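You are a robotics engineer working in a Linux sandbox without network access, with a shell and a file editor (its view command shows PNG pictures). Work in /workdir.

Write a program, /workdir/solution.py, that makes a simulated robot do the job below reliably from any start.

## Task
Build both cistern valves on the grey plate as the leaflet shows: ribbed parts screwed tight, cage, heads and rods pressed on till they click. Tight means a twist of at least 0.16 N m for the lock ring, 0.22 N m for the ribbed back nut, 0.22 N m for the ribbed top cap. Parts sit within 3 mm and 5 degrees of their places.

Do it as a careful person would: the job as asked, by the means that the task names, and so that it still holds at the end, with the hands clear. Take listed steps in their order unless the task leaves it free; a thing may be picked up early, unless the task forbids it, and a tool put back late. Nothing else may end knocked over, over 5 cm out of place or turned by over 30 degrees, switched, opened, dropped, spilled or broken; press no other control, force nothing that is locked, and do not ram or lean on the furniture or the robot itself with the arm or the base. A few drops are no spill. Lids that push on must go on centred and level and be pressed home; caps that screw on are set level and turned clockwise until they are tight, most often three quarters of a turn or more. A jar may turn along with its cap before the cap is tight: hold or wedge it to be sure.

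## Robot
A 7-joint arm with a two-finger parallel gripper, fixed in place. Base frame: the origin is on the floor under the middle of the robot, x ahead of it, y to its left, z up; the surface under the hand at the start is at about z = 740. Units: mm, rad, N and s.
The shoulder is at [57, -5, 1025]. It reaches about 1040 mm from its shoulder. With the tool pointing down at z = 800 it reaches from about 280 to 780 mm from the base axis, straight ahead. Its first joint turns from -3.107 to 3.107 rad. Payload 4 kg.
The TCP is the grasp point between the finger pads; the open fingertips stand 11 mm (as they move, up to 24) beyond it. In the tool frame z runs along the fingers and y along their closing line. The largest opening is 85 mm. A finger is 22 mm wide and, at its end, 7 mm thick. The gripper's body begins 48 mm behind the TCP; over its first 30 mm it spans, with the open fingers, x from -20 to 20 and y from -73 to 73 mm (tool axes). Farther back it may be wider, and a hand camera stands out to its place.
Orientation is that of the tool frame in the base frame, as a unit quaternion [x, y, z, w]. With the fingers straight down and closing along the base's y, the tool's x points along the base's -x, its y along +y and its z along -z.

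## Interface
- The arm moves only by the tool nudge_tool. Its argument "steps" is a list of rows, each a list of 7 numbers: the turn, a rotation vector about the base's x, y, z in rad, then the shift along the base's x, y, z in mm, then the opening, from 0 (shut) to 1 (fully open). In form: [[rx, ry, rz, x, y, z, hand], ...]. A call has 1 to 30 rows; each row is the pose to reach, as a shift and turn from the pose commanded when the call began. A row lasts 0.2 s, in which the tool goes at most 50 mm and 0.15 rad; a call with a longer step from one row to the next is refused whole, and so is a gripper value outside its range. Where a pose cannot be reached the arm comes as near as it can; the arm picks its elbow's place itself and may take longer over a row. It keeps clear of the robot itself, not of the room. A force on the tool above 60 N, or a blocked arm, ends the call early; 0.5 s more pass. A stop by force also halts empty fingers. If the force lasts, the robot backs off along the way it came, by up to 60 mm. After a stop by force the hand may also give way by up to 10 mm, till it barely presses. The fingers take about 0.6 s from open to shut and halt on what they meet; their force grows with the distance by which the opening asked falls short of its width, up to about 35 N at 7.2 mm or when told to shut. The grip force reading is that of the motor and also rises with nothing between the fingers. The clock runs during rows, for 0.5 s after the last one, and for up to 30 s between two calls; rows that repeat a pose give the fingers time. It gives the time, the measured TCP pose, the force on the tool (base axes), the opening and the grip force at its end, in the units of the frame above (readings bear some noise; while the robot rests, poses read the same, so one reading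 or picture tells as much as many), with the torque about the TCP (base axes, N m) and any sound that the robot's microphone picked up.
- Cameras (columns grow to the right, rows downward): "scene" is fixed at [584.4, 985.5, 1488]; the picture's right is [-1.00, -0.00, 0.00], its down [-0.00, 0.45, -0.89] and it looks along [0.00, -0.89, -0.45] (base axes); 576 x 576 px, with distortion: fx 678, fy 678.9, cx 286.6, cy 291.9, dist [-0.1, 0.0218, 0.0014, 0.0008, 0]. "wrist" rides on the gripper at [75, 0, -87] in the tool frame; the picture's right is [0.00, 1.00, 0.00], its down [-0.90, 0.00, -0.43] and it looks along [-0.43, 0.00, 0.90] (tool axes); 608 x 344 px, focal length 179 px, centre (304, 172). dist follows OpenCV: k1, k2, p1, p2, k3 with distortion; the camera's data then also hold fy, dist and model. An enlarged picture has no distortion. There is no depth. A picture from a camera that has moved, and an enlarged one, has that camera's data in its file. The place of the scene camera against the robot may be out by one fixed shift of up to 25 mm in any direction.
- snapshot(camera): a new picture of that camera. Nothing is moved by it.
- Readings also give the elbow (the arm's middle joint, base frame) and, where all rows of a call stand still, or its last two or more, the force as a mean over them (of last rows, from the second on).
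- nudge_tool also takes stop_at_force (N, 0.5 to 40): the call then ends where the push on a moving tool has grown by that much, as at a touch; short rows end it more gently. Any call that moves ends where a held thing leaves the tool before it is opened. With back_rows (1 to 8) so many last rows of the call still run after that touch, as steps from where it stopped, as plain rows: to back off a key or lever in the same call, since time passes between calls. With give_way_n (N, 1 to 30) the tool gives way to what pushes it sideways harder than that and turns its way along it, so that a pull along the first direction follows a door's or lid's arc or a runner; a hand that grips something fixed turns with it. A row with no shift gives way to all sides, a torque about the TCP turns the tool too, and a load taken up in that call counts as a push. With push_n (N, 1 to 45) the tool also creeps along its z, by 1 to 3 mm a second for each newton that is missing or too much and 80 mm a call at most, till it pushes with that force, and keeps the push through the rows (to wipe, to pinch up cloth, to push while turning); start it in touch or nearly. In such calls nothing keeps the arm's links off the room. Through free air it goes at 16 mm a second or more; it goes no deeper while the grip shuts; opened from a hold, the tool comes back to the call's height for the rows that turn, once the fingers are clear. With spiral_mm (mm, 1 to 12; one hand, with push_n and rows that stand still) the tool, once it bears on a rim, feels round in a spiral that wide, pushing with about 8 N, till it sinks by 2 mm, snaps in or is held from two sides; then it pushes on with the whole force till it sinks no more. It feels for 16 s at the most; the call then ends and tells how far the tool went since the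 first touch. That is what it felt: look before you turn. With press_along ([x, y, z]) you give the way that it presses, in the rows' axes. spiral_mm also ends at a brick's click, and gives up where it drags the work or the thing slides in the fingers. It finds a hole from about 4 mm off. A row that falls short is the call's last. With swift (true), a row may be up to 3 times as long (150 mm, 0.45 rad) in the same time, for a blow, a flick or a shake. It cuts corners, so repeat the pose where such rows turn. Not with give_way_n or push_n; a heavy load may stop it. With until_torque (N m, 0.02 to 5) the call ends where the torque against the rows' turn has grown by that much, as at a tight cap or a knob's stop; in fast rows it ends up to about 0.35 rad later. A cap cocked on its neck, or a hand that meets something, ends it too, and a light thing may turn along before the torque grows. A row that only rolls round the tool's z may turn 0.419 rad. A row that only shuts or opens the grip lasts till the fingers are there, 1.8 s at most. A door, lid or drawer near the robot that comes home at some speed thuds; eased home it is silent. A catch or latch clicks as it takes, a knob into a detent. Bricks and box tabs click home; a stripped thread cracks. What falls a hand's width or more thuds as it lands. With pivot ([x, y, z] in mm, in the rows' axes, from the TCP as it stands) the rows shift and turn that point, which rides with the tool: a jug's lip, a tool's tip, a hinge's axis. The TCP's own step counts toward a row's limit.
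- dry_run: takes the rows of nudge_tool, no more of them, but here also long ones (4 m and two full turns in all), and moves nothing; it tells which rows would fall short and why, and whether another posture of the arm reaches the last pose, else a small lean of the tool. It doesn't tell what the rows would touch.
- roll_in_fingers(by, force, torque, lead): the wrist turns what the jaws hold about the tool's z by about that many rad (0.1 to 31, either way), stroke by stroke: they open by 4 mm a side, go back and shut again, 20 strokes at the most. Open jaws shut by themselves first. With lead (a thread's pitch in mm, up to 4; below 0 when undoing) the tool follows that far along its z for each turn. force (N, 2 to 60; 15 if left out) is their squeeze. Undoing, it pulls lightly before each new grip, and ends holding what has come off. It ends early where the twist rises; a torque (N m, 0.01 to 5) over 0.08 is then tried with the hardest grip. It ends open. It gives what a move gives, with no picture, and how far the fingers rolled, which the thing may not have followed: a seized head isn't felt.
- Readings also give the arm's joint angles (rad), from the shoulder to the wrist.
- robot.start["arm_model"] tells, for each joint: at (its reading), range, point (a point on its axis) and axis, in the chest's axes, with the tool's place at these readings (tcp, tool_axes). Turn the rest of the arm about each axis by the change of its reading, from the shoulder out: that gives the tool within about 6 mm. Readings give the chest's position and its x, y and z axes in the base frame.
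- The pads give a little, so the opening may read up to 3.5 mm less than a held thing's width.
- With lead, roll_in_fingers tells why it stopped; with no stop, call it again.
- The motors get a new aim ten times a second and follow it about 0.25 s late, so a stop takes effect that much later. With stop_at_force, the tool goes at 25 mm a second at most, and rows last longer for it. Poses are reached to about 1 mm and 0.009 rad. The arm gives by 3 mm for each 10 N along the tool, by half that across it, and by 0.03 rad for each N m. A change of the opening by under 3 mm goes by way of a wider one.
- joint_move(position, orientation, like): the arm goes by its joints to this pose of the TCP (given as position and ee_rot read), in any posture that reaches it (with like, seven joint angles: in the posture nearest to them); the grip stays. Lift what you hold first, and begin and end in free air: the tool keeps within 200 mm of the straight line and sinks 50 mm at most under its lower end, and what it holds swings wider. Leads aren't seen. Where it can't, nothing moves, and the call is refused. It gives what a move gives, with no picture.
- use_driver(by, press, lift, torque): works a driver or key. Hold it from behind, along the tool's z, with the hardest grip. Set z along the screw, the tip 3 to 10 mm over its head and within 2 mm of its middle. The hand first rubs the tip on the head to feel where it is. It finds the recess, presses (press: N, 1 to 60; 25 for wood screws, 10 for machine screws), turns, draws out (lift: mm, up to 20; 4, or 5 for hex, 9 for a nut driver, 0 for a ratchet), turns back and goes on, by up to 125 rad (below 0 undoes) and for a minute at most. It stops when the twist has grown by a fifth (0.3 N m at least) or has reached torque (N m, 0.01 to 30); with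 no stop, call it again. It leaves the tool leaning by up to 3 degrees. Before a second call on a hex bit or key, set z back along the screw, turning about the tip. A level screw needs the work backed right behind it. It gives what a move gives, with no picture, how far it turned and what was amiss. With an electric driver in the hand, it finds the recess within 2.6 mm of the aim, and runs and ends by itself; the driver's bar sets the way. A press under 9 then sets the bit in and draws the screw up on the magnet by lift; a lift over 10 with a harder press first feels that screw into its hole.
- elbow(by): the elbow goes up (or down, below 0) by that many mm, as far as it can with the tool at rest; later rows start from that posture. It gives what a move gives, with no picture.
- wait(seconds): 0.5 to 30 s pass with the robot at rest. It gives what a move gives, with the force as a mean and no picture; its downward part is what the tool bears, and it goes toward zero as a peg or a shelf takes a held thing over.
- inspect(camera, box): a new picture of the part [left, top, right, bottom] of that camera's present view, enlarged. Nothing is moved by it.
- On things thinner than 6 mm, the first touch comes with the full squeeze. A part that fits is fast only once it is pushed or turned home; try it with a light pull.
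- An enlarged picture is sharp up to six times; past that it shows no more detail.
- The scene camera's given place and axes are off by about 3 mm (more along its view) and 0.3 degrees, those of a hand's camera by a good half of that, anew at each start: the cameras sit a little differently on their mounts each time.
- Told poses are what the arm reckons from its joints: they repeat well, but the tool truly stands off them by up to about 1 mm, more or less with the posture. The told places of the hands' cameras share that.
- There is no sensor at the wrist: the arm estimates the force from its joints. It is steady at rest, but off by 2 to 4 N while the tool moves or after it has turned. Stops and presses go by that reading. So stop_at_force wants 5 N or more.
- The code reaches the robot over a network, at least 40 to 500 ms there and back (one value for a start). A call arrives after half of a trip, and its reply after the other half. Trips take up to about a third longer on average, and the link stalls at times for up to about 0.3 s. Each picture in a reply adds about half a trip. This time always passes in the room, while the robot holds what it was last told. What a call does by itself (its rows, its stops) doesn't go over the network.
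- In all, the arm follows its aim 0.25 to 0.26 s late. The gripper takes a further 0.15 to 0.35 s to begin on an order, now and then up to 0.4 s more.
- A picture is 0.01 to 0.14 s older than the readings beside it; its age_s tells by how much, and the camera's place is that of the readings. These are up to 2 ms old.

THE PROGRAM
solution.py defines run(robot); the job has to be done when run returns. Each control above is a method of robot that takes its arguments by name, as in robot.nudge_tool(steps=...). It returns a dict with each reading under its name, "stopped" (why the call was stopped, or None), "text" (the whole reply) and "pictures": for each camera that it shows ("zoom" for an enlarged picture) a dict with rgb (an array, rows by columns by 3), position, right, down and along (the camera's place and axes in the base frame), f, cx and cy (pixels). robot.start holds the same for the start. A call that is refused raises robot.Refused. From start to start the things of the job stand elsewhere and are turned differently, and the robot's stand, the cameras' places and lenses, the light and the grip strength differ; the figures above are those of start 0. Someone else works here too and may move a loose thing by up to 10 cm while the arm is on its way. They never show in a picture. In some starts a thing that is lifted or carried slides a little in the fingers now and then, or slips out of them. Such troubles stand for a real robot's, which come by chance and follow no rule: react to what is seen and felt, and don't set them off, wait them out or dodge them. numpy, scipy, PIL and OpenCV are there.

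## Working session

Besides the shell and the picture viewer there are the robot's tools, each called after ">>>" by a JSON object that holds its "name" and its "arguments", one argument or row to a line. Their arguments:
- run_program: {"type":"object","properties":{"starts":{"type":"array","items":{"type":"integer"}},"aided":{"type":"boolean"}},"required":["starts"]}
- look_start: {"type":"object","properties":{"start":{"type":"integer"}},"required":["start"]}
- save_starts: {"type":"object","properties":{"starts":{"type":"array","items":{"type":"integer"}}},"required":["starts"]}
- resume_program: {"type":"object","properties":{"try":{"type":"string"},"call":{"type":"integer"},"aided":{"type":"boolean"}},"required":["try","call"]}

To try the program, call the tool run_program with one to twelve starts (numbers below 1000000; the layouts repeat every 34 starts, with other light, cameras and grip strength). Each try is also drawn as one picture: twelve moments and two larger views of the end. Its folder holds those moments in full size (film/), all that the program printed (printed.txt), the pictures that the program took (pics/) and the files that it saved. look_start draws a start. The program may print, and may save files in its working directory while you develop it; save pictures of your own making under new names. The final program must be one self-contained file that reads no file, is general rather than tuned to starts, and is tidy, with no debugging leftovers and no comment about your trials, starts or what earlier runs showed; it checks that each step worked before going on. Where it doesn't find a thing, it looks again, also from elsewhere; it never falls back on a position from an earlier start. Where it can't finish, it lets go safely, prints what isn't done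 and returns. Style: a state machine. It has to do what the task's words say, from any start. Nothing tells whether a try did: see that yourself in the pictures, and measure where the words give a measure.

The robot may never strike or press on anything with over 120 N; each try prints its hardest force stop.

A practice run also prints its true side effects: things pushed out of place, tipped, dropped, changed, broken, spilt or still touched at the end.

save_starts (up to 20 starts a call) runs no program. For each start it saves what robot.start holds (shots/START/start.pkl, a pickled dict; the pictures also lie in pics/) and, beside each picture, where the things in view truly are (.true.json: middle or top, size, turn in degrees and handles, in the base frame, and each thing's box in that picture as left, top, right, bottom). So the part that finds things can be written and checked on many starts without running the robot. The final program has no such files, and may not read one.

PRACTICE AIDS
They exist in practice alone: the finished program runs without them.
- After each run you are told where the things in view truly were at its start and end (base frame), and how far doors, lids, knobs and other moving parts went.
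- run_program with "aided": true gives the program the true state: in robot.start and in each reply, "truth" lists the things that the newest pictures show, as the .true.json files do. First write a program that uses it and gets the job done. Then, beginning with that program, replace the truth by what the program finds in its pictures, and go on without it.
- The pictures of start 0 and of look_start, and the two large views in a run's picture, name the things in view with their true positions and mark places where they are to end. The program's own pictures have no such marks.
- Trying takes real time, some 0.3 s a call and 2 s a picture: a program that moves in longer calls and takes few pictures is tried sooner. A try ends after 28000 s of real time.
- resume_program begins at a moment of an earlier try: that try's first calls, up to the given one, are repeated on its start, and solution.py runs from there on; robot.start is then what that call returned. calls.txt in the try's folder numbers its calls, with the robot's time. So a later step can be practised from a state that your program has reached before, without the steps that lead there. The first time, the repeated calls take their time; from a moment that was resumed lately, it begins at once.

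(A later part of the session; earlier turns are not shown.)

```bash
cd /workdir && cat src/0*.py 2>/dev/null; cat src/1_model.py src/3_arm.py
```

```text
"""Builds the flush valve and the fill valve of a cistern set on their plate.

All places come from the wrist camera. Lengths are in mm, angles in rad.
"""
from collections import Counter
from dataclasses import dataclass, field
from enum import Enum, auto
from functools import cached_property, lru_cache

import cv2
import numpy as np
from scipy import ndimage
from scipy.spatial.transform import Rotation

TABLE = 740.0
SHOULDER = np.array([60.0, 0.0, 1025.0])
UP = np.array([0.0, 0.0, 1.0])
ACROSS = np.array([0.0, 1.0, 0.0])


# ---------------------------------------------------------------- geometry

def unit(v):
    return v / (np.linalg.norm(v, axis=-1, keepdims=True) + 1e-12)


def turn(vector):
    return Rotation.from_rotvec(vector).as_matrix()


def turn_vector(matrix):
    return Rotation.from_matrix(matrix).as_rotvec()


def wrap(angle):
    return (angle + np.pi) % (2 * np.pi) - np.pi


def heading(azimuth):
    return np.array([np.cos(azimuth), np.sin(azimuth), 0.0])


def attitude(azimuth, lean):
    """The axes of something that leans that way."""
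    return turn(azimuth * UP) @ turn(lean * ACROSS)


def azimuth_of(v):
    return np.arctan2(v[1], v[0])


def bearing(point):
    return azimuth_of(point - SHOULDER)


def apart(a, b):
    """Distance as seen from above."""
    return np.hypot(a[0] - b[0], a[1] - b[1])


def at_height(point, height):
    """The point straight above or below, that high over the table."""
    return np.array([point[0], point[1], TABLE + height])


@dataclass
class Pose:
    p: np.ndarray
    R: np.ndarray = field(default_factory=lambda: np.eye(3))

    def __matmul__(self, other):
        return Pose(self.apply(other.p), self.R @ other.R)

    def apply(self, points):
        return points @ self.R.T + self.p

    def inverse(self):
        return Pose(-self.p @ self.R, self.R.T)

    def shifted(self, by):
        return Pose(self.p + by, self.R)

    def turned(self, vector, about):
        R = turn(vector)
        return Pose(about + R @ (self.p - about), R @ self.R)

    @property
    def lean(self):
        return np.arccos(np.clip(self.R[2, 2], -1, 1))


class Shape:
    """Turned solids, each a closed outline of (radius, height) corners."""
    CELL = 0.1

    def __init__(self, *outlines, offsets=(0, 0, 0)):
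        self.solids = []
        for offset, outline in zip(offsets, outlines):
            outline = np.array(outline, float)
            cols, rows = (outline.max(0) / self.CELL).astype(int)
            cut = np.zeros((rows + 12, cols + 6), np.uint8)
            cv2.fillPoly(cut, [np.round(outline / self.CELL + [0, 5]).astype(np.int32)], 1)
            cut = cv2.erode(cut, np.ones((5, 5), np.uint8)) > 0
            self.solids.append((np.array([offset, 0.0, 0.0]), outline, cut))
        self.corners = np.vstack(outlines)
        self.radius, self.height = self.corners.max(0)
        self.middle = UP * self.height / 2
        self.extent = np.hypot(self.radius, self.height / 2)

    def hides(self, points, eye):
        """Which of the points the shape hides from the eye, all in its own frame."""
        ways = unit(eye - points)
        near = np.linalg.norm(np.cross(self.middle - points, ways), axis=1) < self.extent
        points, ways = points[near], ways[near]
        first = np.maximum(((self.middle - points) * ways).sum(1, keepdims=True) - self.extent, 0)
        steps = first + np.r_[0.3:4:0.4, 4:2 * self.extent:1.5]
        rays = points[:, None] + ways[:, None] * steps[..., None]
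        hidden = np.zeros(len(near), bool)
        for offset, _, cut in self.solids:
            r = np.hypot(rays[..., 0] - offset[0], rays[..., 1]) / self.CELL + 0.5
            z = np.clip(rays[..., 2] / self.CELL + 5.5, 0, cut.shape[0] - 1)
            hidden[near] |= cut[z.astype(int), np.minimum(r, cut.shape[1] - 1).astype(int)].any(1)
        return hidden

    def edges(self, eye, gap):
        """Points and tangents of the rims and flanks that show from the eye."""
        points, tangents = [], []
        for offset, outline, _ in self.solids:
            far, facing = apart(eye, offset), azimuth_of(eye - offset)
            for (r, z), (r_next, z_next) in zip(outline, np.roll(outline, -1, 0)):
                if r == 0:
                    continue
                a = facing + np.linspace(0, 2 * np.pi, 2 * int(np.pi * r / gap + 4), endpoint=False)
                points.append(offset + np.c_[r * np.cos(a), r * np.sin(a), z + 0 * a])
                tangents.append(np.c_[-np.sin(a), np.cos(a), 0 * a])
                if r_next == r and z_next > z + 2 and far > 1.2 * r:
                    line = np.arange(z + gap / 2, z_next, gap)[:, None] * UP
                    for side in (-1, 1):
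                        points.append(offset + line + r * heading(facing + side * np.arccos(r / far)))
                        tangents.append(0 * line + UP)
        points, tangents = np.vstack(points), np.vstack(tangents)
        shown = ~self.hides(points, eye)
        return points[shown], tangents[shown]

    @cached_property
    def facets(self):
        a = np.linspace(0, 2 * np.pi, 17)
        facets = []
        for offset, outline, _ in self.solids:
            r, z = outline[:, :1], outline[:, 1:]
            rims = offset + np.stack([r * np.cos(a), r * np.sin(a), z + 0 * a], -1)
            above = np.roll(rims, -1, 0)
            corners = [rims[:, :-1], rims[:, 1:], above[:, 1:], above[:, :-1]]
            facets.append(np.stack(corners, 2).reshape(-1, 4, 3))
        return np.vstack(facets)

    @property
    def points(self):
        return self.facets[:, 0]


# ---------------------------------------------------------------- the valve set

def tube(inner, outer, height):
    return [(inner, 0.5), (outer, 0.7), (outer, height - 0.7), (inner, height - 0.7)]


SEAT = Shape([(0, 12), (34, 12.3), (34, 23.3), (26, 24), (26, 31.3), (21, 32), (9, 32), (7, 32),
              (7, 84.3), (0, 85)])
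STEM = Shape([(0, 12), (20, 12.3), (20, 19.3), (0, 20)],
             [(0, 20), (9, 20), (9, 111), (9, 134.3), (6, 134.3), (6, 100), (0, 100)])
ROD = [(0, 0), (3.5, 1), (3.5, 44), (7, 44.2), (7, 55.4), (0, 56)]
SOCKET = [(4, 24), (7.5, 24), (7.5, 35.3), (4, 35.3)]
SOCKET_OFFSET = 13.0
VALVE_SPACING = 105.0
PLATE_HALF = (101.0, 55.0)
PLATE_HEIGHT = 12.0
RACK_HEIGHT = 22.0
LEAFLET_HEIGHT = 290.0


@dataclass(eq=False)
class Part:
    name: str
    colour: str
    shape: Shape
    valve: str
    width: float = 0        # where the fingers hold it
    tips: float = 0         # height of the fingertips over its foot
    entry: float = 0        # height of its foot over the table as it meets its guide
    home: float = 0         # the same once it is in place
    fixing: str = "loose"   # loose, click or screw
    travel: float = 0       # the last stretch, which takes pressing or screwing
    pitch: float = 0        # of its thread
    torque: float = 0       # N m that count as tight
    span: float = 0         # opening at which both fingertips stand on its top
    guide: str = None       # the part that takes it, if that can stand off the valve's axis
    reversible: bool = False
    pose: Pose = None
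    fitted: bool = False

    @property
    def middle(self):
        return self.pose.apply(self.shape.middle)


def valve_set():
    """The parts in the leaflet's order."""
    seal = Shape([(7.5, 0.5), (25, 0.7), (25, 3.3), (12, 4), (12, 13.3), (7.5, 13.3)])
    nut = Shape([(10.4, 0.5), (20.3, 0.7), (20.3, 2.5), (17, 3), (17, 15.2), (10.4, 15.2)])
    pipe = Shape([(12.4, 0.5), (23, 0.7), (23, 3.3), (15, 4), (15, 134.5), (12.4, 134.5)])
    strainer = Shape([(0, 0), (5.4, 0.7), (5.4, 36.3), (0, 37)])
    inlet = Shape([(0, 0), (14, 0.7), (14, 34), (18.7, 36), (18.7, 47.4), (14.2, 48.4),
                   (14.2, 38), (0, 38)])
    cage = Shape(tube(26.6, 30, 14),
                 [(15.6, 80), (30, 79.8), (30, 87.4), (20, 88.5), (20, 98), (20.9, 99.7),
                  (20.9, 110.7), (15.6, 111.4)])
    plug = Shape([(0, 0), (13.8, 0.7), (13.8, 9), (6, 10), (6, 22), (0, 23)])
    lock = Shape([(21.5, 0.5), (26, 0.7), (26, 18.4), (15.6, 18.4), (15.6, 16), (21.5, 16)])
    cap = Shape([(19.2, 0.5), (24, 0.7), (24, 16.2), (7, 16.2), (7, 14), (19.2, 14)])
    head = Shape([(0, 0), (19.7, 0.7), (19.7, 15), (24.5, 15), (24.5, 23.2), (0, 24)],
                 SOCKET, SOCKET, offsets=(0, SOCKET_OFFSET, -SOCKET_OFFSET))
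    return [
        Part("rubber washer", "black", Shape(tube(10.6, 17, 9)), "fill", 34, 2, 135, 20, reversible=True),
        Part("flush seal", "red", seal, "flush", 24, 5.5, 85, 32),
        Part("ribbed back nut", "white", nut, "fill", 34, 5, 135, 29, "screw", 11, pitch=2, torque=0.22),
        Part("overflow pipe", "white", pipe, "flush", 30, 105, 85, 36, guide="flush seal"),
        Part("blue float", "blue", Shape(tube(9.7, 25, 48)), "fill", 50, 30, 135, 45, reversible=True),
        Part("weight ring", "steel", Shape(tube(15.6, 23, 12)), "flush", 46, 2, 171, 40, reversible=True),
        Part("inlet filter", "yellow", strainer, "fill", 11, 26, 135, 111, reversible=True),
        Part("yellow float", "yellow", Shape(tube(15.6, 24.5, 36)), "flush", 49, 20, 171, 52, reversible=True),
        Part("inlet head", "white", inlet, "fill", 37, 28, 148, 117, "click", 5.3, span=26),
        Part("valve cage", "white", cage, "flush", 41, 92, 171, 24, "click"),
        Part("lock ring", "blue", lock, "flush", 52, 3, 171, 120, "screw", 9.3, pitch=3, torque=0.16, span=36),
        Part("diaphragm plug", "red", plug, "fill", 12, 13, 166, 155, guide="inlet head"),
        Part("ribbed top cap", "black", cap, "fill", 48, 3, 178, 152, "screw", 7.5, pitch=2.5, torque=0.22,
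             span=32, guide="inlet head"),
        Part("rod head", "grey", head, "flush", 49, 8, 171, 157, "click", 5.7, span=30),
        Part("green push rod", "green", Shape(ROD), "flush", 14, 38, 193, 181, "click", guide="rod head"),
        Part("orange push rod", "orange", Shape(ROD), "flush", 14, 38, 193, 181, "click", guide="rod head"),
    ]


# ---------------------------------------------------------------- the hand

FULL_OPENING = 85.2
PALM = 48.0
PICTURE = np.array([608, 344])
FOCAL = 179.4
CAMERA = Pose(np.array([75.5, 0.0, -87.5]),
              np.array([[0, -0.903, -0.43], [1, 0, 0], [0, -0.43, 0.903]]))


def tool_axes(azimuth, tilt=0.0):
    """The camera side faces the azimuth; with tilt the fingers lean that way too."""
    x = np.cos(tilt) * heading(azimuth) + np.sin(tilt) * UP
    z = np.sin(tilt) * heading(azimuth) - np.cos(tilt) * UP
    return np.column_stack([x, np.cross(z, x), z])


def tip_reach(opening):
    """How far the fingertips stand beyond the TCP: they swing forward as they shut."""
    return np.sqrt(57.5 ** 2 - (opening / 2 - 5.7) ** 2) - 33


def hand_boxes(opening):
    """The hand as boxes in the tool frame: low corner, high corner."""
    tip, pad = tip_reach(opening), opening / 2
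    knuckle = max(pad + 32, 68)
    finger = [((-11, pad, tip - 19), (11, pad + 10, tip)),
              ((-11, pad, tip - 36), (11, pad + 14, tip - 19)),
              ((-19, pad, tip - 55), (19, pad + 34, tip - 36)),
              ((-19, pad, -92), (19, knuckle, tip - 55))]
    other = [((lo[0], -hi[1], lo[2]), (hi[0], -lo[1], hi[2])) for lo, hi in finger]
    body = [((-19, -43, -92), (19, 43, -PALM)),
            ((-40, -40, -310), (40, 40, -92)),
            ((-57, -22, -120), (-38, 22, -80)),
            ((64, -14, -114), (98, 14, -78)),
            ((38, -47, -162), (82, 47, -134))]
    return np.array(finger + other + body, float)


@lru_cache(64)
def hand_points(opening):
    """Points on the hand's skin, closest together at the fingertips."""
    points = []
    for lo, hi in hand_boxes(opening):
        gap = 5.5 if hi[2] > -12 else 9 if hi[2] > -85 else 14
        axes = [np.linspace(a, b, int(np.ceil((b - a) / gap)) + 1) for a, b in zip(lo, hi)]
        grid = np.stack(np.meshgrid(*axes), -1).reshape(-1, 3)
        points.append(grid[(grid[:, :2] == lo[:2]).any(1) | (grid == hi).any(1)])
    return np.vstack(points)


def hold(width, tips, azimuth, tilt=0.0):
    """The tool's pose for a hold on something upright whose foot is at the origin."""
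    R, slant, reach = tool_axes(azimuth, tilt), np.sin(tilt), tip_reach(width)
    depth = 4 + slant ** 2 * np.clip(width / 2 - 7, -0.5, 4)
    pinch = np.array([-np.clip(20 * slant, -6, 6), 0, reach - depth])
    lowest = np.array([-11 * np.sign(tilt), 0, reach])
    return Pose(np.r_[-(R @ pinch)[:2], tips - (R @ lowest)[2]], R)


# ---------------------------------------------------------------- things in the way

def block(centre, height, radius, half=(0.0, 0.0), yaw=0.0):
    """Something that stands on the table: a rectangle grown by the radius."""
    return [centre[0], centre[1], TABLE + height, radius, half[0], half[1], yaw]


def gaps(blocks, points):
    """How far each point lies beside and above each block."""
    x, y, top, radius, half_x, half_y, yaw = np.array(blocks).T
    dx, dy = points[..., :1] - x, points[..., 1:2] - y
    u = abs(dx * np.cos(yaw) + dy * np.sin(yaw)) - half_x
    v = abs(dy * np.cos(yaw) - dx * np.sin(yaw)) - half_y
    beside = np.hypot(np.maximum(u, 0), np.maximum(v, 0)) + np.minimum(np.maximum(u, v), 0)
    return beside - radius, points[..., 2:] - top


def shape_blocks(shape, pose):
    """Round blocks that hold the shape."""
    if pose.lean < 0.15:
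        steps = [(r, z) for r, z in shape.corners
                 if r > 0 and not any(r2 >= r and z2 > z for r2, z2 in shape.corners)]
        blocks = [block(pose.apply(z * UP), pose.p[2] + z + 0.7 - TABLE, r) for r, z in steps]
        if len(shape.solids) == 3:
            blocks.append(block(pose.p, pose.p[2] + shape.height - TABLE, 7.5,
                                (SOCKET_OFFSET, 0), azimuth_of(pose.R[:, 0])))
        return blocks
    line = pose.apply(np.linspace(0, shape.height, int(shape.height / 12) + 2)[:, None] * UP)
    return [block(p, p[2] - TABLE + shape.radius * np.sin(pose.lean), shape.radius) for p in line]


# ---------------------------------------------------------------- the arm

UPPER_ARM, FOREARM, HAND_LENGTH = 420.8, 314.3, 309.5


class Trouble(Exception):
    """A step that did not work."""


def posture(pose):
    """The joint angles that reach the pose with the elbow up."""
    wrist = pose.p - HAND_LENGTH * pose.R[:, 2] - SHOULDER
    bend = np.arccos(np.clip((wrist @ wrist - UPPER_ARM ** 2 - FOREARM ** 2) / (2 * UPPER_ARM * FOREARM), -1, 1))
    lean = (np.arctan2(np.hypot(*wrist[:2]), wrist[2])
            - np.arctan2(FOREARM * np.sin(bend), UPPER_ARM + FOREARM * np.cos(bend)))
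    m = tool_axes(azimuth_of(wrist), np.pi - lean - bend).T @ pose.R
    return np.array([azimuth_of(wrist), lean, 0.0, bend, -np.arctan2(-m[1, 2], -m[0, 2]),
                     np.arccos(np.clip(m[2, 2], -1, 1)), -np.arctan2(-m[2, 1], m[2, 0])])


def tool_at(joints):
    pose = Pose(SHOULDER)
    signs = (1, 1, -1, 1, -1, 1, -1)
    lengths = (0, UPPER_ARM, 0, FOREARM, 0, HAND_LENGTH, 0)
    for i, (angle, sign, length) in enumerate(zip(joints, signs, lengths)):
        R = pose.R @ turn(sign * angle * (ACROSS if i % 2 else UP))
        pose = Pose(pose.p + length * R[:, 2], R)
    return Pose(pose.p, pose.R @ turn(np.pi * UP))


def strain(pose):
    """0 for a pose that is easy to reach, rising toward the joints' ends; inf beyond them."""
    q = posture(pose)
    room = np.array([q[3] - 0.25, 2.45 - q[3], 2.3 - abs(q[4]), q[5] - 0.1, 1.97 - q[5], 2.9 - abs(q[6])])
    return np.inf if room.min() < 0 else float((np.maximum(1 - room / 0.4, 0) ** 2).sum())


def between(a, b, share):
    return Pose(a.p + share * (b.p - a.p), turn(share * turn_vector(b.R @ a.R.T)) @ a.R)


def line(a, b, step, swing=0.13):
    """The poses on the way from a to b, at most that many mm and rad apart."""
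    rows = int(max(np.linalg.norm(b.p - a.p) / step, np.linalg.norm(turn_vector(b.R @ a.R.T)) / swing)) + 1
    return [between(a, b, (i + 1) / rows) for i in range(rows)]


def within_reach(pose):
    """The pose, drawn toward the robot as far as is needed to reach it."""
    for _ in range(60):
        if posture(pose)[3] > 0.25:
            break
        pose = pose.shifted(-2 * heading(bearing(pose.p)))
    return pose


def way_down(pose):
    """The way to drive the arm so that it pushes straight down, since it spreads under load."""
    lean, out = posture(pose)[1], heading(bearing(pose.p))
    shoulder = SHOULDER - pose.p
    levers = np.array([shoulder, shoulder + UPPER_ARM * (np.sin(lean) * out + np.cos(lean) * UP)])
    level, upright = levers @ out, levers @ UP
    return unit(out * (level @ upright) / (level @ level) - UP)


class Arm:
    """The robot's calls, in terms of poses. Keeps the commanded pose as its aim."""

    def __init__(self, robot):
        self.robot = robot
        self.mount = np.zeros(6)
        self.clicks = 0
        self.table = table_colour(robot.snapshot(camera="wrist")["pictures"]["wrist"]["rgb"])
        self.wait(0.5)
        self.aim, self.order = self.pose, min(self.opening, FULL_OPENING)

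    def listen(self, reply):
        """Counts the joints that have snapped home and not popped open again."""
        sounds = str(reply.get("heard"))
        self.clicks += sounds.count("snap") - sounds.count("pop")
        return reply

    def read(self, reply):
        self.listen(reply)
        self.stopped = reply["stopped"] or ""
        self.pose = Pose(np.array(reply["position"], float), Rotation.from_quat(reply["ee_rot"]).as_matrix())
        self.joints = np.array(reply["joint angles"], float)
        self.opening = reply["grip_width"]
        self.twist = reply["ft_torque"][2]

    def wait(self, seconds):
        self.read(self.robot.wait(seconds=seconds))

    def mean_twist(self):
        readings = [self.twist]
        for _ in range(3):
            self.wait(0.5)
            readings.append(self.twist)
        return float(np.mean(readings))

    def jump(self, pose):
        """Goes by the joints, which also puts the elbow back up."""
        self.read(self.robot.joint_move(position=pose.p.tolist(), like=posture(pose).tolist(),
                                        orientation=Rotation.from_matrix(pose.R).as_quat().tolist()))
        self.aim = self.pose if self.stopped else pose
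        return not self.stopped

    def follow(self, poses, **options):
        """One row for each pose. False if the arm was stopped on the way."""
        for first in range(0, len(poses), 30):
            batch = poses[first:first + 30]
            rows = [[*turn_vector(pose.R @ self.aim.R.T).tolist(), *(pose.p - self.aim.p).tolist(),
                     float(self.order / FULL_OPENING)] for pose in batch]
            self.read(self.robot.nudge_tool(steps=rows, **options))
            if "row's line" in self.stopped:
                way = [pose for a, b in zip([self.aim] + batch, batch) for pose in line(a, b, 0.3)]
                self.aim = min(way, key=lambda pose: np.linalg.norm(pose.p - self.pose.p))
            else:
                self.aim = self.pose if self.stopped else batch[-1]
            if self.stopped:
                return False
        return True

    def move(self, pose, step=25.0, **options):
        """Goes straight to the pose, by that many mm a row."""
        return self.follow(line(self.aim, pose, step) + [pose], **options)

    def rise(self, by, step=15.0, **options):
        return self.move(self.aim.shifted(by * UP), step, **options)

    def swing(self, angle, about, step, drop=0.0, **options):
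        """Turns about the upright through that point, by that many rad a row, and sinks by the drop."""
        shares = np.linspace(0, 1, int(abs(angle) / step) + 2)[1:]
        poses = [self.aim.turned(share * angle * UP, about).shifted(-share * drop * UP) for share in shares]
        return self.follow(poses + poses[-1:], **options)

    def grip(self, opening, rows=1):
        """Sets the opening, over more than one row to do it gently."""
        openings = np.linspace(self.order, min(opening, FULL_OPENING), rows + 1)[1:]
        self.order = float(openings[-1])
        self.read(self.robot.nudge_tool(steps=[[0.0] * 6 + [float(o / FULL_OPENING)] for o in openings]))
        if self.stopped:
            self.aim = self.pose

    def push(self, poses, force, way):
        """Follows the poses while it keeps up a push. The aim leaves out the creep that this takes."""
        return self.follow(poses, push_n=force, press_along=way.tolist())

    def ease(self, poses, way):
        """Lets a push die away along the poses, and puts the aim right."""
        self.push(poses, 1, way)
        self.aim = self.aim.shifted((self.pose.p - self.aim.p) @ way * way)

    def picture(self, box):
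        reply = self.listen(self.robot.inspect(camera="wrist", box=[int(v) for v in box]))
        return View(reply["pictures"]["zoom"], self.pose, self.opening, self.table, self.mount)

    def look_at(self, points, margin):
        """An enlarged picture that takes in the points and a margin round them."""
        v = (self.pose @ CAMERA).inverse().apply(points.reshape(-1, 3))
        depth = np.maximum(v[:, 2:], 20)
        low, high = ((v[:, :2] - margin) / depth).min(0), ((v[:, :2] + margin) / depth).max(0)
        half = PICTURE / 2 * np.clip((FOCAL * (high - low) / PICTURE).max(), 1 / 5, 1)
        centre = np.clip(PICTURE / 2 + FOCAL * (low + high) / 2, half, PICTURE - half)
        return self.picture([*(centre - half), *(centre + half)])
```

```bash
cd /workdir && cat src/2_vision.py
```

```text
# ---------------------------------------------------------------- pictures

TABLE_COLOUR = np.array([0.331, 0.42, 0.368], np.float32)
HUES = {"red": (0, 14), "orange": (26, 10), "yellow": (48, 11), "green": (138, 20), "blue": (218, 20)}


def ramp(x, zero, one):
    return np.clip((x - zero) / (one - zero), 0, 1)


def table_colour(rgb):
    """The table's colour in a wide picture, where it is the greenest large area."""
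    pixels = cv2.blur(rgb, (5, 5))[::3, ::3].reshape(-1, 3).astype(np.float32)
    pixels = pixels[pixels.min(1) > 30]
    tint = np.log(pixels[:, 1:2] / pixels[:, [0, 2]])
    chosen = tint.sum(1) > np.percentile(tint.sum(1), 88)
    for _ in range(4):
        chosen = np.linalg.norm(tint - np.median(tint[chosen], 0), axis=1) < 0.08
    return np.median(pixels[chosen], 0)


class View:
    """A picture of the wrist camera, with the hand's state as it was taken."""

    def __init__(self, picture, tool, opening, table, mount):
        self.rgb, self.f = picture["rgb"], picture["f"]
        self.centre = np.array([picture["cx"], picture["cy"]]) - 0.5
        self.size = np.array(self.rgb.shape[1::-1])
        axes = np.column_stack([picture[key] for key in ("right", "down", "along")])
        self.told = Pose(np.array(picture["position"], float), turn(turn_vector(axes)))
        self.tool, self.opening, self.table = tool, opening, table
        self.screens = []
        self.remount(mount)

    def remount(self, mount):
        """Corrects the told camera by the mount's error: a shift and a turn in its own axes."""
        self.camera = self.told @ Pose(mount[:3], turn(mount[3:]))
        self.eye = self.camera.p

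    def project(self, points):
        v = (points - self.eye) @ self.camera.R
        return v[..., :2] / np.maximum(v[..., 2:], 1) * self.f + self.centre

    def ray(self, pixel):
        return unit(self.camera.R @ np.r_[(pixel - self.centre) / self.f, 1])

    def sample(self, image, points):
        pixels = self.project(points).astype(np.float32)
        values = cv2.remap(image, pixels.reshape(len(points), -1, 2), None, cv2.INTER_LINEAR)
        return values.reshape(points.shape[:-1])

    def scale(self, point):
        """Pixels to the mm at that point."""
        return self.f / max((point - self.eye) @ self.camera.R[:, 2], 20)

    @cached_property
    def open(self):
        """1 where the hand doesn't block the view."""
        mask = np.ones(self.size[::-1], np.float32)
        for box in hand_boxes(self.opening)[:9]:
            corners = np.stack(np.meshgrid(*(box + [[-0.7], [0.7]]).T), -1).reshape(-1, 3)
            pixels = np.clip(self.project(self.tool.apply(corners)), -2e4, 2e4)
            cv2.fillConvexPoly(mask, cv2.convexHull(pixels.astype(np.int32)), 0)
        return mask

    @cached_property
    def colours(self):
        """For each colour, how much each pixel has it, from 0 to 1."""
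        rgb = cv2.GaussianBlur(self.rgb.astype(np.float32) + 1, (0, 0), 0.8) * (TABLE_COLOUR / self.table)
        hue, saturation, value = cv2.split(cv2.cvtColor(rgb, cv2.COLOR_RGB2HSV))
        red, green, blue = cv2.split(np.log(rgb))
        greenish = ramp(green - 0.6 * red - 0.4 * blue, 0.07, 0.12) * ramp(abs(hue - 140), 70, 55)
        table = greenish * ramp(saturation, 0.5, 0.4) * self.open
        value = value / (np.median(value[table > 0.5]) if table.mean() > 0.05 else TABLE_COLOUR[1])
        plain = (1 - greenish) * ramp(saturation, 0.35, 0.25)
        vivid = ramp(saturation, 0.36, 0.5) * ramp(value, 0.2, 0.35)
        colours = {name: vivid * ramp(abs((hue - mid + 180) % 360 - 180), half + 4, half - 1)
                   for name, (mid, half) in HUES.items()}
        colours["wood"] = ramp(abs(hue - 30), 16, 12) * ramp(saturation, 0.25, 0.35)
        colours["orange"] *= ramp(saturation, 0.55, 0.72)
        colours["table"] = table * ramp(value, 0.15, 0.25)
        colours["black"] = plain * ramp(value, 1.15, 0.6)
        colours["white"] = plain * ramp(value, 0.55, 1.15)
        colours["steel"] = plain * ramp(value, 0.4, 0.65)
        colours["grey"] = np.maximum(colours["steel"], colours["green"] + colours["orange"])
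        return {name: mask * self.open for name, mask in colours.items()}

    @cached_property
    def gradient(self):
        image = cv2.GaussianBlur(np.sqrt(self.rgb.astype(np.float32) + 8), (0, 0), 0.9)
        gx, gy = cv2.Scharr(image, -1, 1, 0) / 32, cv2.Scharr(image, -1, 0, 1) / 32
        grain = float(np.median(np.linalg.norm(gx, axis=2))) + 0.01
        return gx / grain, gy / grain

    def shows(self, points, shape):
        """Which of the shape's points neither the hand nor one of the other shapes hides."""
        shown = self.sample(self.open, points) > 0.99
        for screen, pose in self.screens:
            if screen is not shape:
                shown[shown] = ~screen.hides(pose.inverse().apply(points[shown]), pose.inverse().apply(self.eye))
        return shown

    def probe(self, shape, pose, reach):
        """Looks across the shape's edges for edges in the picture, that many mm either way.

        Gives the points, the pixels that each moves across its edge per mm of shift,
        and the offsets and strengths of what was found.
        """
        scale = self.scale(pose.apply(shape.middle))
        points, tangents = shape.edges(pose.inverse().apply(self.eye), max(1.0, 2.5 / scale))
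        points, tangents = pose.apply(points), tangents @ pose.R.T
        shown = self.shows(points, shape)
        if shown.sum() < 12:
            return None
        points, tangents = points[shown], tangents[shown]
        pixels = self.project(points)
        along = unit(self.project(points + 0.1 * tangents) - pixels)
        across = np.c_[-along[:, 1], along[:, 0]]
        span = int(reach * scale) + 3
        steps = np.arange(-span, span + 1)
        lines = (pixels[:, None] + across[:, None] * steps[:, None]).astype(np.float32)
        gx, gy, free = (cv2.remap(g, lines, None, cv2.INTER_LINEAR) for g in (*self.gradient, self.open))
        normal, skew = (np.linalg.norm(gx * d[:, :1, None] + gy * d[:, 1:, None], axis=2)
                        for d in (across, along))
        a, b, c = normal[:, :-2], normal[:, 1:-1], normal[:, 2:]
        peaks = np.maximum(b - 2 * skew[:, 1:-1] - 1, 0) * ((b > a) & (b >= c)) * free[:, 1:-1]
        offsets = steps[1:-1] + np.clip((a - c) / np.minimum(2 * (a + c - 2 * b), -1e-6), -0.5, 0.5)
        slope = np.stack([((self.project(points + 0.01 * e) - pixels) * across).sum(1) * 100
                          for e in np.eye(3)], 1)
        return points, slope, offsets, peaks / (peaks + 3)

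    def silhouette(self, shape, pose):
        mask = np.zeros(self.size[::-1], np.uint8)
        for facet in np.clip(16 * self.project(pose.apply(shape.facets)), -3e5, 3e5).astype(np.int32):
            cv2.fillConvexPoly(mask, facet, 1, cv2.LINE_8, 4)
        return mask


# ---------------------------------------------------------------- fitting shapes

def settle(probes, blurs, stiffness, rest=0.0):
    """The change of parameters that lays the probed edges on those of the pictures.

    A probe is (pixels per parameter, offsets, strengths, pixels per mm). Edges attract
    over each of the blurs (mm) in turn; the stiffness draws the parameters to rest.
    """
    x = np.zeros(len(stiffness))
    for blur in np.repeat(blurs, 4):
        matrix, vector = np.diag(stiffness), stiffness * rest
        for slope, offsets, strengths, scale in probes:
            miss = (offsets - (slope @ x)[:, None]) / max(blur * scale, 0.8)
            weights = strengths * np.exp(-0.5 * miss ** 2)
            matrix = matrix + (slope.T * weights.sum(1)) @ slope
            vector = vector + slope.T @ (weights * offsets).sum(1)
        x = np.linalg.solve(matrix, vector)
    return x


SLIDE = np.eye(6)[:2]
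SHIFT = np.eye(6)[:3]
SPIN = np.eye(6)[[0, 1, 5]]
FREE = np.eye(6)


def fit_shape(views, shape, pose, freedom=SLIDE, reaches=(5, 2.5, 1)):
    """Moves the pose onto the pictures' edges; freedom lists the allowed shifts and turns."""
    for reach in reaches:
        middle, probes = pose.apply(shape.middle), []
        for view in views:
            if found := view.probe(shape, pose, reach):
                points, slope, offsets, strengths = found
                slope = np.c_[slope, np.cross(points - middle, slope) / shape.extent] @ freedom.T
                probes.append((slope, offsets, strengths, view.scale(middle)))
        step = settle(probes, [reach / 2, reach / 4], np.full(len(freedom), 0.5)) @ freedom
        pose = pose.turned(step[3:] / shape.extent, middle).shifted(step[:3])
    return pose


def edge_support(view, shape, pose, blur=0.3):
    """The share of the shape's edges that the picture bears out."""
    found = view.probe(shape, pose, 2 * blur)
    if found is None:
        return 0.0
    miss = found[2] / max(blur * view.scale(pose.p), 1.0)
    return float((found[3] * np.exp(-0.5 * miss ** 2)).max(1).mean())


def likeness(views, part, pose):
    """How well the pictures show that part there, by colour and by edges: 0 to about 1."""
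    scores = []
    for view in views:
        if view.sample(view.open, pose.apply(part.shape.facets)).mean() < 0.6:
            continue
        inside = view.silhouette(part.shape, pose)
        band = 2 * int(3 * view.scale(pose.p) + 1) + 1
        around = cv2.dilate(inside, np.ones((band, band), np.uint8)) - inside
        colour = view.colours[part.colour]
        within, outside = (cv2.mean(colour, m)[0] / (cv2.mean(view.open, m)[0] + 1e-3)
                           for m in (inside, around))
        scores.append(np.sqrt(max(within - 0.7 * outside, 0) * edge_support(view, part.shape, pose)))
    return float(np.sum(scores) / (len(scores) + 0.1))


# ---------------------------------------------------------------- the table from above

class Plan:
    """A grid over the reachable part of the table, filled in from several views."""
    CELL = 3.0

    def __init__(self, views):
        self.views = views
        x, y = np.meshgrid(np.arange(-330, 1200, self.CELL), np.arange(-1140, 1140, self.CELL))
        self.points = np.stack([x, y, TABLE + 0 * x], -1)
        bare = np.max([view.sample(view.colours["table"], self.points) for view in views], 0) > 0.6
        labels, _ = ndimage.label(ndimage.binary_opening(bare, iterations=2))
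        sizes = np.bincount(labels.ravel(), minlength=2)
        bare = (labels > 0) & (sizes[labels] > 0.1 * sizes[1:].max())
        top = np.zeros(x.shape, np.uint8)
        if bare.any():
            cv2.fillConvexPoly(top, cv2.convexHull(cv2.findNonZero(bare.astype(np.uint8))), 1)
        left, low, width, depth = cv2.boundingRect(top)
        window = np.s_[max(low - 8, 0):low + depth + 8, max(left - 8, 0):left + width + 8]
        self.points, self.bare, self.top = self.points[window], bare[window], top[window] > 0

    def depth(self, mask):
        """How far inside the mask each cell lies; below 0 outside."""
        inside, outside = (cv2.distanceTransform(m.astype(np.uint8), cv2.DIST_L2, 5) for m in (mask, ~mask))
        return np.clip(inside - outside, -300, 300) * self.CELL

    def lookup(self, grid, points):
        cells = np.round((points[..., :2] - self.points[0, 0, :2]) / self.CELL).astype(int)
        return grid[np.clip(cells[..., 1], 0, grid.shape[0] - 1), np.clip(cells[..., 0], 0, grid.shape[1] - 1)]

    def share(self, colour, height):
        """The share of the views that show this colour at this height."""
        total, count = 0, 0.15
        for view in self.views:
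            pixels = view.project(self.points + height * UP).astype(np.float32)
            total = total + cv2.remap(view.colours[colour], pixels, None, cv2.INTER_LINEAR)
            count = count + cv2.remap(view.open, pixels, None, cv2.INTER_LINEAR)
        return total / count

    def spots(self, part, allowed, count):
        """The places whose colour best suits the part standing there."""
        corners, tall = part.shape.corners, part.shape.height > 30
        reach = np.hypot(*np.mgrid[-16:17, -16:17]) * self.CELL
        bore = 0 if tall else corners[:, 0].min()
        score = 0
        for height in np.linspace(0.25, 0.95, 2 + tall) * part.shape.height:
            off = abs(corners[:, 1] - height)
            radius = corners[off <= off.min() + 3, 0].max()
            body = (reach <= radius) & (reach >= bore)
            halo = (reach > radius + 4) & (reach < radius + 14) | (reach < bore - 4)
            kernel = body / body.sum() - 0.9 * halo / halo.sum()
            score = score + cv2.filter2D(self.share(part.colour, height) ** 2, -1, kernel)
        return self.peaks(score * allowed, count)

    def peaks(self, score, count):
        peaks = np.argwhere((score == ndimage.maximum_filter(score, 11)) & (score > 0.02))
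        peaks = peaks[np.argsort(-score[tuple(peaks.T)])][:count]
        return self.points[tuple(peaks.T)]

    def candidates(self, part, allowed):
        """(likeness, pose) for the places where the part may stand."""
        for spot in self.spots(part, allowed, 4 if part.colour in HUES else 10):
            pose = fit_shape(self.views, part.shape, Pose(spot), reaches=(9, 4))
            pose = face_sockets(self.views, part, pose)
            yield likeness(self.views, part, pose), pose

    def patches(self, part, allowed, count):
        """The middles of the largest patches of the part's colour, however it may lie."""
        height = min(part.shape.radius, part.shape.height / 2)
        score = ndimage.gaussian_filter(self.share(part.colour, height) ** 2 * allowed,
                                        0.5 * part.shape.extent / self.CELL)
        return self.peaks(score, count) + height * UP

    def plate(self):
        """The plate's pose, with its x from the flush valve to the fill valve."""
        covered = (self.top & ~self.bare) * self.share("steel", 8).astype(np.float32)
        cells = np.dstack(np.meshgrid(*[np.arange(-46, 47) * self.CELL] * 2))
        best, found = 0.45, None
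        for angle in np.arange(0, np.pi, 0.035):
            out = (abs(cells @ turn(angle * UP)[:2, :2]) - PLATE_HALF).max(2)
            body, halo = out < 0, (out > 3) & (out < 15)
            score = (cv2.filter2D(covered, -1, body / body.sum())
                     * cv2.filter2D(self.bare.astype(np.float32), -1, halo / halo.sum()))
            if score.max() > best:
                best, found = score.max(), (self.points.reshape(-1, 3)[score.argmax()], angle)
        if found is None:
            return None
        middle, angle = found
        seat, ends = Part("seat", "white", SEAT, "flush"), []
        for way in (angle, angle + np.pi):
            pose = fit_shape(self.views, SEAT, Pose(middle - VALVE_SPACING / 2 * heading(way)), reaches=(12, 8, 4))
            ends.append((likeness(self.views, seat, pose), way))
        return Pose(middle, turn(max(ends)[1] * UP))

    def rack(self):
        """The wooden rack as a block, if it is in view."""
        wood = ndimage.binary_opening((self.share("wood", RACK_HEIGHT) > 0.55) & self.top, np.ones((5, 5)))
        labels, count = ndimage.label(wood)
        if count:
            largest = labels == 1 + np.bincount(labels.ravel())[1:].argmax()
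            (x, y), (length, width), angle = cv2.minAreaRect(self.points[largest][:, :2].astype(np.float32))
            if length * width > 3000:
                return block((x, y), RACK_HEIGHT, 2, (length / 2, width / 2), np.radians(angle))
        return None


def face_sockets(views, part, pose):
    """Turns the rod head about its axis so that its x points to the orange socket."""
    if part.name != "rod head":
        return pose
    angles = np.arange(0, 2 * np.pi, 0.05)
    spread = np.array([5.5 * heading(a) + z * UP for a in np.arange(8) * np.pi / 4 for z in (30, 35)])
    ways = SOCKET_OFFSET * np.array([heading(a) for a in angles])[:, None]
    score = sum(view.sample(view.colours[colour], pose.apply(side * ways + spread)).sum(1)
                for view in views for colour, side in (("orange", 1), ("green", -1)))
    score = ndimage.gaussian_filter1d(score, 2, mode="wrap")
    return Pose(pose.p, pose.R @ turn(angles[score.argmax()] * UP))


def tumbled_pose(views, part, spot):
    """(likeness, pose) of a part that lies near the spot in any attitude."""
    shape = part.shape
    skin = shape.facets[::3]
    skin = np.vstack([skin[:, 0], skin.mean(1)]) - shape.middle
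    shifts = np.stack(np.meshgrid(*[np.arange(-21, 22, 3.0)] * 2, [0, PLATE_HEIGHT, RACK_HEIGHT]), -1).reshape(-1, 3)
    guesses = []
    for lean in np.linspace(0, np.pi, 9):
        ring = []
        for way in np.linspace(0, 2 * np.pi, 1 + int(23 * np.sin(lean)), endpoint=False):
            R = attitude(way, lean)
            points = skin @ R.T
            middles = at_height(spot, -points[:, 2].min()) + shifts
            scores = sum(view.sample(view.colours[part.colour], middles[:, None] + points).mean(1) for view in views)
            ring.append((scores.max(), Pose(middles[scores.argmax()] - R @ shape.middle, R)))
        guesses += sorted(ring, key=lambda guess: -guess[0])[:2]
    fits = []
    for _, pose in guesses:
        pose = fit_shape(views, shape, face_sockets(views, part, pose), FREE, (8, 5, 3, 1.5))
        fits.append((likeness(views, part, pose), pose))
    return max(fits, key=lambda fit: fit[0])


def calibrate(sightings, places):
    """Finds the camera mount's error and the true places of the fixed shapes together.

    A sighting is (view, shape, index into places).
    """
    mount, places = np.zeros(6), np.array(places)
    stiffness = np.r_[[8.0] * 3, [4e6] * 3, [0.1] * (2 * len(places))]
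    for reach in (8, 6, 4, 3, 2, 1, 1):
        probes = []
        for view, shape, index in sightings:
            view.remount(mount)
            if found := view.probe(shape, Pose(places[index]), reach):
                points, slope, offsets, strengths = found
                full = np.zeros((len(points), len(stiffness)))
                full[:, :3] = -slope @ view.camera.R
                full[:, 3:6] = -np.cross(points - view.eye, slope) @ view.camera.R
                full[:, 6 + 2 * index:8 + 2 * index] = slope[:, :2]
                probes.append((full, offsets, strengths, view.scale(places[index] + shape.middle)))
        step = settle(probes, [reach / 2, reach / 4], stiffness, np.r_[-mount, np.zeros(2 * len(places))])
        mount += step[:6]
        places[:, :2] += step[6:].reshape(-1, 2)
    return mount, places
```

```bash
cd /workdir && cat src/4_bench.py dev/shim.py
```

```text
# ---------------------------------------------------------------- the bench

TURNS = np.arange(-20, 21) * 0.14


class Bench:
    """What is known of the things on the table, and the holds that they leave room for."""

    def __init__(self):
        self.parts = valve_set()
        self.plan = self.plate = self.rack = self.leaflets = self.free = None
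        self.axis = {}

    def __getitem__(self, name):
        return next(part for part in self.parts if part.name == name)

    @property
    def loose(self):
        return [part for part in self.parts if not part.fitted]

    def take_in(self, plan):
        """Finds the plate, the rack and the leaflets on the plan."""
        self.plan, self.plate = plan, plan.plate()
        if self.plate is None:
            return False
        for valve, side in (("flush", -1), ("fill", 1)):
            self.axis[valve] = self.plate.apply(side * VALVE_SPACING / 2 * heading(0))
        self.rack = plan.rack()
        fixed = gaps(self.furniture(), plan.points)[0].min(-1)
        covered = plan.top & ~plan.bare & (fixed > 12)
        leaflets = covered & (plan.depth(plan.depth(covered) > 42) > -75)
        self.leaflets = -plan.depth(leaflets)
        self.free = (plan.depth(covered) < 42) & (plan.depth(plan.top) > -6)
        return True

    def furniture(self):
        plate = block(self.plate.p, PLATE_HEIGHT, 1, PLATE_HALF, azimuth_of(self.plate.R[:, 0]))
        return [plate] + [self.rack] * (self.rack is not None)

    def find_standing(self, plan):
        """Gives each loose part the best of the places that no better match has taken."""
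        allowed = self.plan.lookup(self.free, plan.points) & (gaps(self.furniture(), plan.points)[0].min(-1) > 3)
        offers = [(score, part, pose) for part in self.loose for score, pose in plan.candidates(part, allowed)]
        found = {}
        for score, part, pose in sorted(offers, key=lambda offer: -offer[0]):
            taken = any(apart(pose.p, other_pose.p) < part.shape.radius + other.shape.radius - 4
                        for other, other_pose in found.items())
            if score > 0.3 and part not in found and not taken:
                found[part] = pose
                log("found", part.name, pose.p, score, err(part, pose))
        for part in self.loose:
            part.pose = found.get(part)

    def unexplained(self, plan, part):
        """The cells of the plan where a patch of the part's colour can't be anything else."""
        blocks = self.blocks([part])
        if part.colour in HUES:
            blocks = blocks[len(self.furniture()):]
        return (self.plan.lookup(self.free & (self.leaflets > 0), plan.points)
                & np.all([gaps([b], plan.points)[0][..., 0] > 4 for b in blocks], 0))

    def shapes(self, without=()):
        shapes = [(SEAT, Pose(self.axis["flush"])), (STEM, Pose(self.axis["fill"]))]
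        return shapes + [(part.shape, part.pose) for part in self.parts if part.pose and part not in without]

    def blocks(self, without=()):
        return np.array(self.furniture() + [b for placed in self.shapes(without) for b in shape_blocks(*placed)])

    def room(self, points, blocks):
        """The least distance from the points to the leaflets and to each block near them."""
        middle = (points.min(0) + points.max(0)) / 2
        near = gaps(blocks, middle)[0] < np.hypot(*np.ptp(points, axis=0)[:2]) / 2 + 20
        near &= blocks[:, 2] > points[:, 2].min() - 20
        height = points[:, 2] - TABLE
        leaflets = np.maximum(self.plan.lookup(self.leaflets, points) + 0.2 * np.minimum(height, 150),
                              height - LEAFLET_HEIGHT).min()
        if not near.any():
            return np.array([leaflets])
        beside, above = gaps(blocks[near], points[points[:, 2] <= blocks[near, 2].max() + 20])
        return np.r_[leaflets, np.maximum(beside, above).min(0)]

    def crowding(self, pose, opening, blocks):
        """A cost for how near the hand comes to things: inf if it would touch one."""
        points = pose.apply(hand_points(round(opening)))
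        room = self.room(points, blocks)
        if min(room.min(), points[:, 2].min() - TABLE) < 0.7:
            return np.inf
        return 0.1 * (np.maximum(14 - room, 0) ** 2).sum()

    def place_of(self, part):
        """Where the part belongs. Its x points from the flush valve to the fill valve."""
        foot = self.axis[part.valve]
        if part.guide:
            side = {"orange": 1, "green": -1}.get(part.colour, 0)
            foot = self[part.guide].pose.apply(side * SOCKET_OFFSET * heading(0))
        return Pose(at_height(foot, part.home), self.plate.R)

    def lowest(self, part, held):
        """How low the foot of the held part can go before its guide nears the palm."""
        points = held.inverse().apply(hand_points(round(part.width)))
        over = (np.hypot(*points[:, :2].T) < part.shape.corners[:, 0].min() + 2) & (points[:, 2] > part.shape.height + 15)
        return max(part.home + part.travel, part.entry + 5 - points[over, 2].min(initial=np.inf))

    def placing(self, part, held):
        """(cost, pose of the part) for the best way round to set it on its guide."""
        place, blocks = self.place_of(part), self.blocks([part])
        low = Pose(at_height(place.p, self.lowest(part, held)), place.R)
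        blocks = blocks[np.hypot(*(blocks[:, :2] - place.p[:2]).T) > 5]
        best = (np.inf, place)
        for yaw in wrap(np.arange(45) * 2 * np.pi / 45):
            pose = low.turned(yaw * UP, low.p)
            tool = pose @ held.inverse()
            high = tool.shifted(at_height(low.p, part.entry + 40) - low.p)
            cost = 4 * strain(tool) + strain(high) + 0.3 * abs(posture(high)[6])
            cost += 8 * (part.name == "rod head" and abs(yaw) > 0.01)
            if cost < best[0]:
                best = min(best, (cost + self.crowding(tool, part.width + 12, blocks), pose), key=lambda b: b[0])
        return best

    def best_hold(self, holds, width, blocks, outlook=lambda tilt, pose: 0.0):
        """(tool pose, opening) for the cheapest of the (tilt, tool pose) pairs, or None."""
        ranked = []
        for tilt, pose in holds:
            slant = np.pi - pose.lean
            cost = (4 * strain(pose) + strain(pose.shifted(max(TABLE + 160 - pose.p[2], 60) * UP))
                    + 0.3 * abs(posture(pose)[6]) + 8 * slant + 4 * slant ** 2 + 3 * tilt ** 2 + 2 * (abs(tilt) > 0.01))
            ranked.append((cost, tilt, pose))
        least, best = np.inf, None
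        for cost, tilt, pose in sorted(ranked, key=lambda entry: entry[0]):
            if cost >= least:
                break
            crowding, spare = min((self.crowding(pose, width + spare, blocks) + 0.2 * (16 - spare), spare)
                                  for spare in (16, 9, 5))
            if cost + crowding < least and (total := cost + crowding + outlook(tilt, pose)) < least:
                least, best = total, (pose, width + spare)
                note = (total, crowding, tilt, spare, posture(pose))  #dev
        log("hold", best and note)
        return best

    def pick_hold(self, part):
        """A hold on the loose part from which it can also be fitted."""
        if part.pose.lean < 0.5:
            ways, tilts = bearing(part.pose.p) - azimuth_of(part.pose.R[:, 0]) + TURNS, np.arange(-3, 9) / 10
        else:
            ways, tilts = azimuth_of(part.pose.R[2]) + np.array([0, np.pi]), np.arange(-16, 17) / 10
        holds = [(tilt, part.pose @ hold(part.width, part.tips, way, tilt)) for tilt in tilts for way in ways]
        known = {}

        def outlook(tilt, pose):
            if tilt not in known or part.name == "rod head":
                known[tilt] = self.placing(part, pose.inverse() @ part.pose)[0]
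            return known[tilt]

        return self.best_hold(holds, part.width, self.blocks([part]), outlook)

    def fitted_hold(self, part, width, tips):
        """A hold on a part that sits on its valve, from straight above if there is room."""
        foot = part.pose.p
        for tilts in ([0.0], np.arange(-12, 13) / 10):
            holds = [(tilt, hold(width, tips, bearing(foot) + way, tilt).shifted(foot))
                     for tilt in tilts for way in TURNS[::2]]
            if choice := self.best_hold(holds, width, self.blocks([part])):
                return choice
        raise Trouble(f"there is no room to take hold of the {part.name}")

    def nut_arc(self, nut, tilt):
        """The longest clockwise sweep of azimuths round the stem that a tilted hand has room for."""
        foot, blocks = self.place_of(nut).p, self.blocks()
        blocks = blocks[np.hypot(*(blocks[:, :2] - foot[:2]).T) > 5]
        for margin in (14, 9, 4):
            arcs = [[]]
            for azimuth in bearing(foot) - TURNS[2:-2]:
                pose = hold(nut.width, nut.tips, azimuth, tilt).shifted(foot)
                clear = (strain(pose) < 0.8 and posture(pose)[5] > 0.24 and strain(pose.shifted(30 * UP)) < np.inf
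                         and self.room(pose.apply(hand_points(58)), blocks).min() > margin)
                arcs.append(arcs[-1] + [azimuth] if clear else [])
            arc = max(arcs, key=len)
            if len(arc) > 8:
                break
        spare = max(len(arc) - 17, 0) // 2
        return arc[spare:spare + 17]




# ======== DEV SHIM
import pickle, time, os, sys, traceback, gzip, base64
np.set_printoptions(suppress=True, precision=2, linewidth=250, legacy='1.25')
_log=open('log.txt','w'); _n=[0]; _truth={}; _t0=time.time(); _job=[None]
def log(*a):
    print(_n[0],*[('%.2f'%x if isinstance(x,float) else x) for x in a],file=_log,flush=True)
_known=('stopped','text','time_s','position','ee_rot','force','ft_torque','grip_width','grasp_force','joint angles','elbow','chest position','chest axes','pictures','truth','mean force',"joints allow a turn about the tool's z of",'taken','stops so far')
class Spy:
    def __init__(s,r): s.r=r; s.start=r.start; s.Refused=r.Refused
    def __getattr__(s,name):
        f=getattr(s.r,name)
        def g(**kw):
            try: r=f(**kw)
            except Exception as e:
                log('  !REFUSED',name,e,{k:v for k,v in kw.items() if k!='steps'}); raise
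            _n[0]+=1
            for t in r.get('truth') or []: _truth[t['name']]=dict(t,n=_n[0])
            o={k:v for k,v in kw.items() if k not in('steps','position','orientation','like','camera','press_along')}
            if 'steps' in kw: o['n']=len(kw['steps']); o['last']=np.round(kw['steps'][-1],2).tolist()
            if 'position' in r: log('  >',name[:5],o,r['position'],'F',r.get('mean force',r['force']),'T',r['ft_torque'],'w',r['grip_width'],r['grasp_force'],'q3,6,7',[round(r['joint angles'][i],2) for i in (2,5,6)],'t',r['time_s'],r['stopped'] or '',{k:v for k,v in r.items() if k not in _known and not k.startswith('stopped in')} or '')
            elif r.get('heard'): log('  > picture heard',r['heard'])
            return r
        return g
def err(part,pose):
    t=_truth.get(part.name)
    if not t: return ''
    return 'TRUE d %s foot %.0f yaw %.0f tilt %s%s'%(np.round(pose.apply(part.shape.middle)-t['centre'],1) if pose else t['centre'],t['foot_top_z'][0]-740,t['yaw'],t['tilt'],'' if t['n']>=_n[0]-4 else ' (old)')
def dump(view,name,pose,tag):
    pic=dict(rgb=cv2.imencode('.png',view.rgb[...,::-1])[1].tobytes(),f=view.f,cx=view.centre[0]+.5,cy=view.centre[1]+.5,position=view.told.p,right=view.told.R[:,0],down=view.told.R[:,1],along=view.told.R[:,2])
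    j=_job[0]; P=lambda x: x and (x.p,x.R)
    with open('views.pkl','ab') as f: pickle.dump(dict(n=_n[0],pic=pic,tool=P(view.tool),opening=view.opening,table=view.table,name=name,pose=P(pose),tag=tag,truth=dict(_truth),held=P(j.held),axis=j.bench.axis,parts={p.name:(P(p.pose),p.fitted) for p in j.bench.parts}),f)
_k=[0]
def show(view,part,pose,tag,*notes):
    im=view.rgb.copy(); _k[0]+=1
    if pose:
        P=pose.apply(part.shape.edges(pose.inverse().apply(view.eye),3)[0]); P=P[view.shows(P,part.shape)]
        for u in view.project(P): cv2.circle(im,tuple(np.round(np.clip(u,-9999,9999)*16).astype(int).tolist()),10,(255,0,255),-1,cv2.LINE_AA,4)
    cv2.putText(im,f'{_n[0]} {tag}',(130,16),0,.5,(255,255,0))
    cv2.imwrite(f'v{_n[0]:04d}_{_k[0]%10}_{tag}.jpg',im[:,112:-112,::-1])
    dump(view,part.name,pose,tag); log(tag,part.name,*notes,err(part,pose))
def peek(j,tag):
    if not _truth: return
    p=j.part; pose=j.arm.pose@j.held if j.held else p.pose
    view=j.look(pose.apply(p.shape.points),12) if pose and tag!='parked' else j.arm.picture((0,0,608,344))
    o={'lock ring':'valve cage','ribbed top cap':'inlet head'}.get(p.name)
    show(view,p,pose,tag,*(['REL',(_truth[p.name]['yaw']-_truth[o]['yaw'])%360,'base',_truth[o]['yaw'],_truth[o]['foot_top_z'][0]-740] if o else []))
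def enter(j,state):
    log('==',state.name,j.part and j.part.name,j.tries(state),'clicks',j.arm.clicks,'real %.0f'%(time.time()-_t0))
    if j.bench.plate is None: return
    if state.name not in('CHOOSE','SEARCH','RECOVER','WIND_NUT','RUN_DOWN','TIGHTEN_RING','TIGHTEN_CAP','LINE_UP','PRESS_AGAIN','PARK'): return
    b=j.bench; pl=b.plan; P=lambda x: x and (x.p,x.R)
    if not os.path.exists('plan.gz'):
        with gzip.open('plan.gz','wb') as f: pickle.dump((pl.points[:1,:1],pl.bare,pl.top,b.leaflets.astype(np.int16),b.free),f)
    st=dict(n=_n[0],state=state.name,part=j.part and j.part.name,held=P(j.held),grasp=P(j.grasp),parts=[(P(p.pose),p.fitted) for p in b.parts],plate=P(b.plate),rack=b.rack,axis=b.axis,
            mount=j.arm.mount,table=j.arm.table,aim=P(j.arm.aim),order=j.arm.order,clicks=j.arm.clicks)
    with open('states.pkl','ab') as f: pickle.dump(st,f)
def load_state(j,blob):
    st,plan=pickle.loads(gzip.decompress(base64.b64decode(blob))); b=j.bench
    P=lambda x: x and Pose(*x)
    for p,(pose,fitted) in zip(b.parts,st['parts']): p.pose,p.fitted=P(pose),fitted
    b.plate,b.rack,b.axis=P(st['plate']),st['rack'],st['axis']
    b.plan=Plan.__new__(Plan); b.plan.points,b.plan.bare,b.plan.top,b.leaflets,b.free=plan; b.plan.views=[]
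    j.arm.mount,j.arm.table,j.arm.aim,j.arm.order,j.arm.clicks=st['mount'],st['table'],P(st['aim']),st['order'],st['clicks']
    j.part,j.held,j.grasp=st['part'] and b[st['part']],P(st['held']),P(st['grasp'])
    _n[0]+=st['n']; return State[st['state']]
STATE=None
_run,_Jrun=run,Job.run
def _jrun(j):
    _job[0]=j; state=load_state(j,STATE) if STATE else State.SURVEY
    _Jrun(j,setup(j,state) or state)
def setup(j,state): pass
Job.run=_jrun
def run(robot):
    try: _run(Spy(robot))
    except Exception: log(traceback.format_exc()); print(traceback.format_exc()[-600:])
    log('END real %.0f'%(time.time()-_t0))
```

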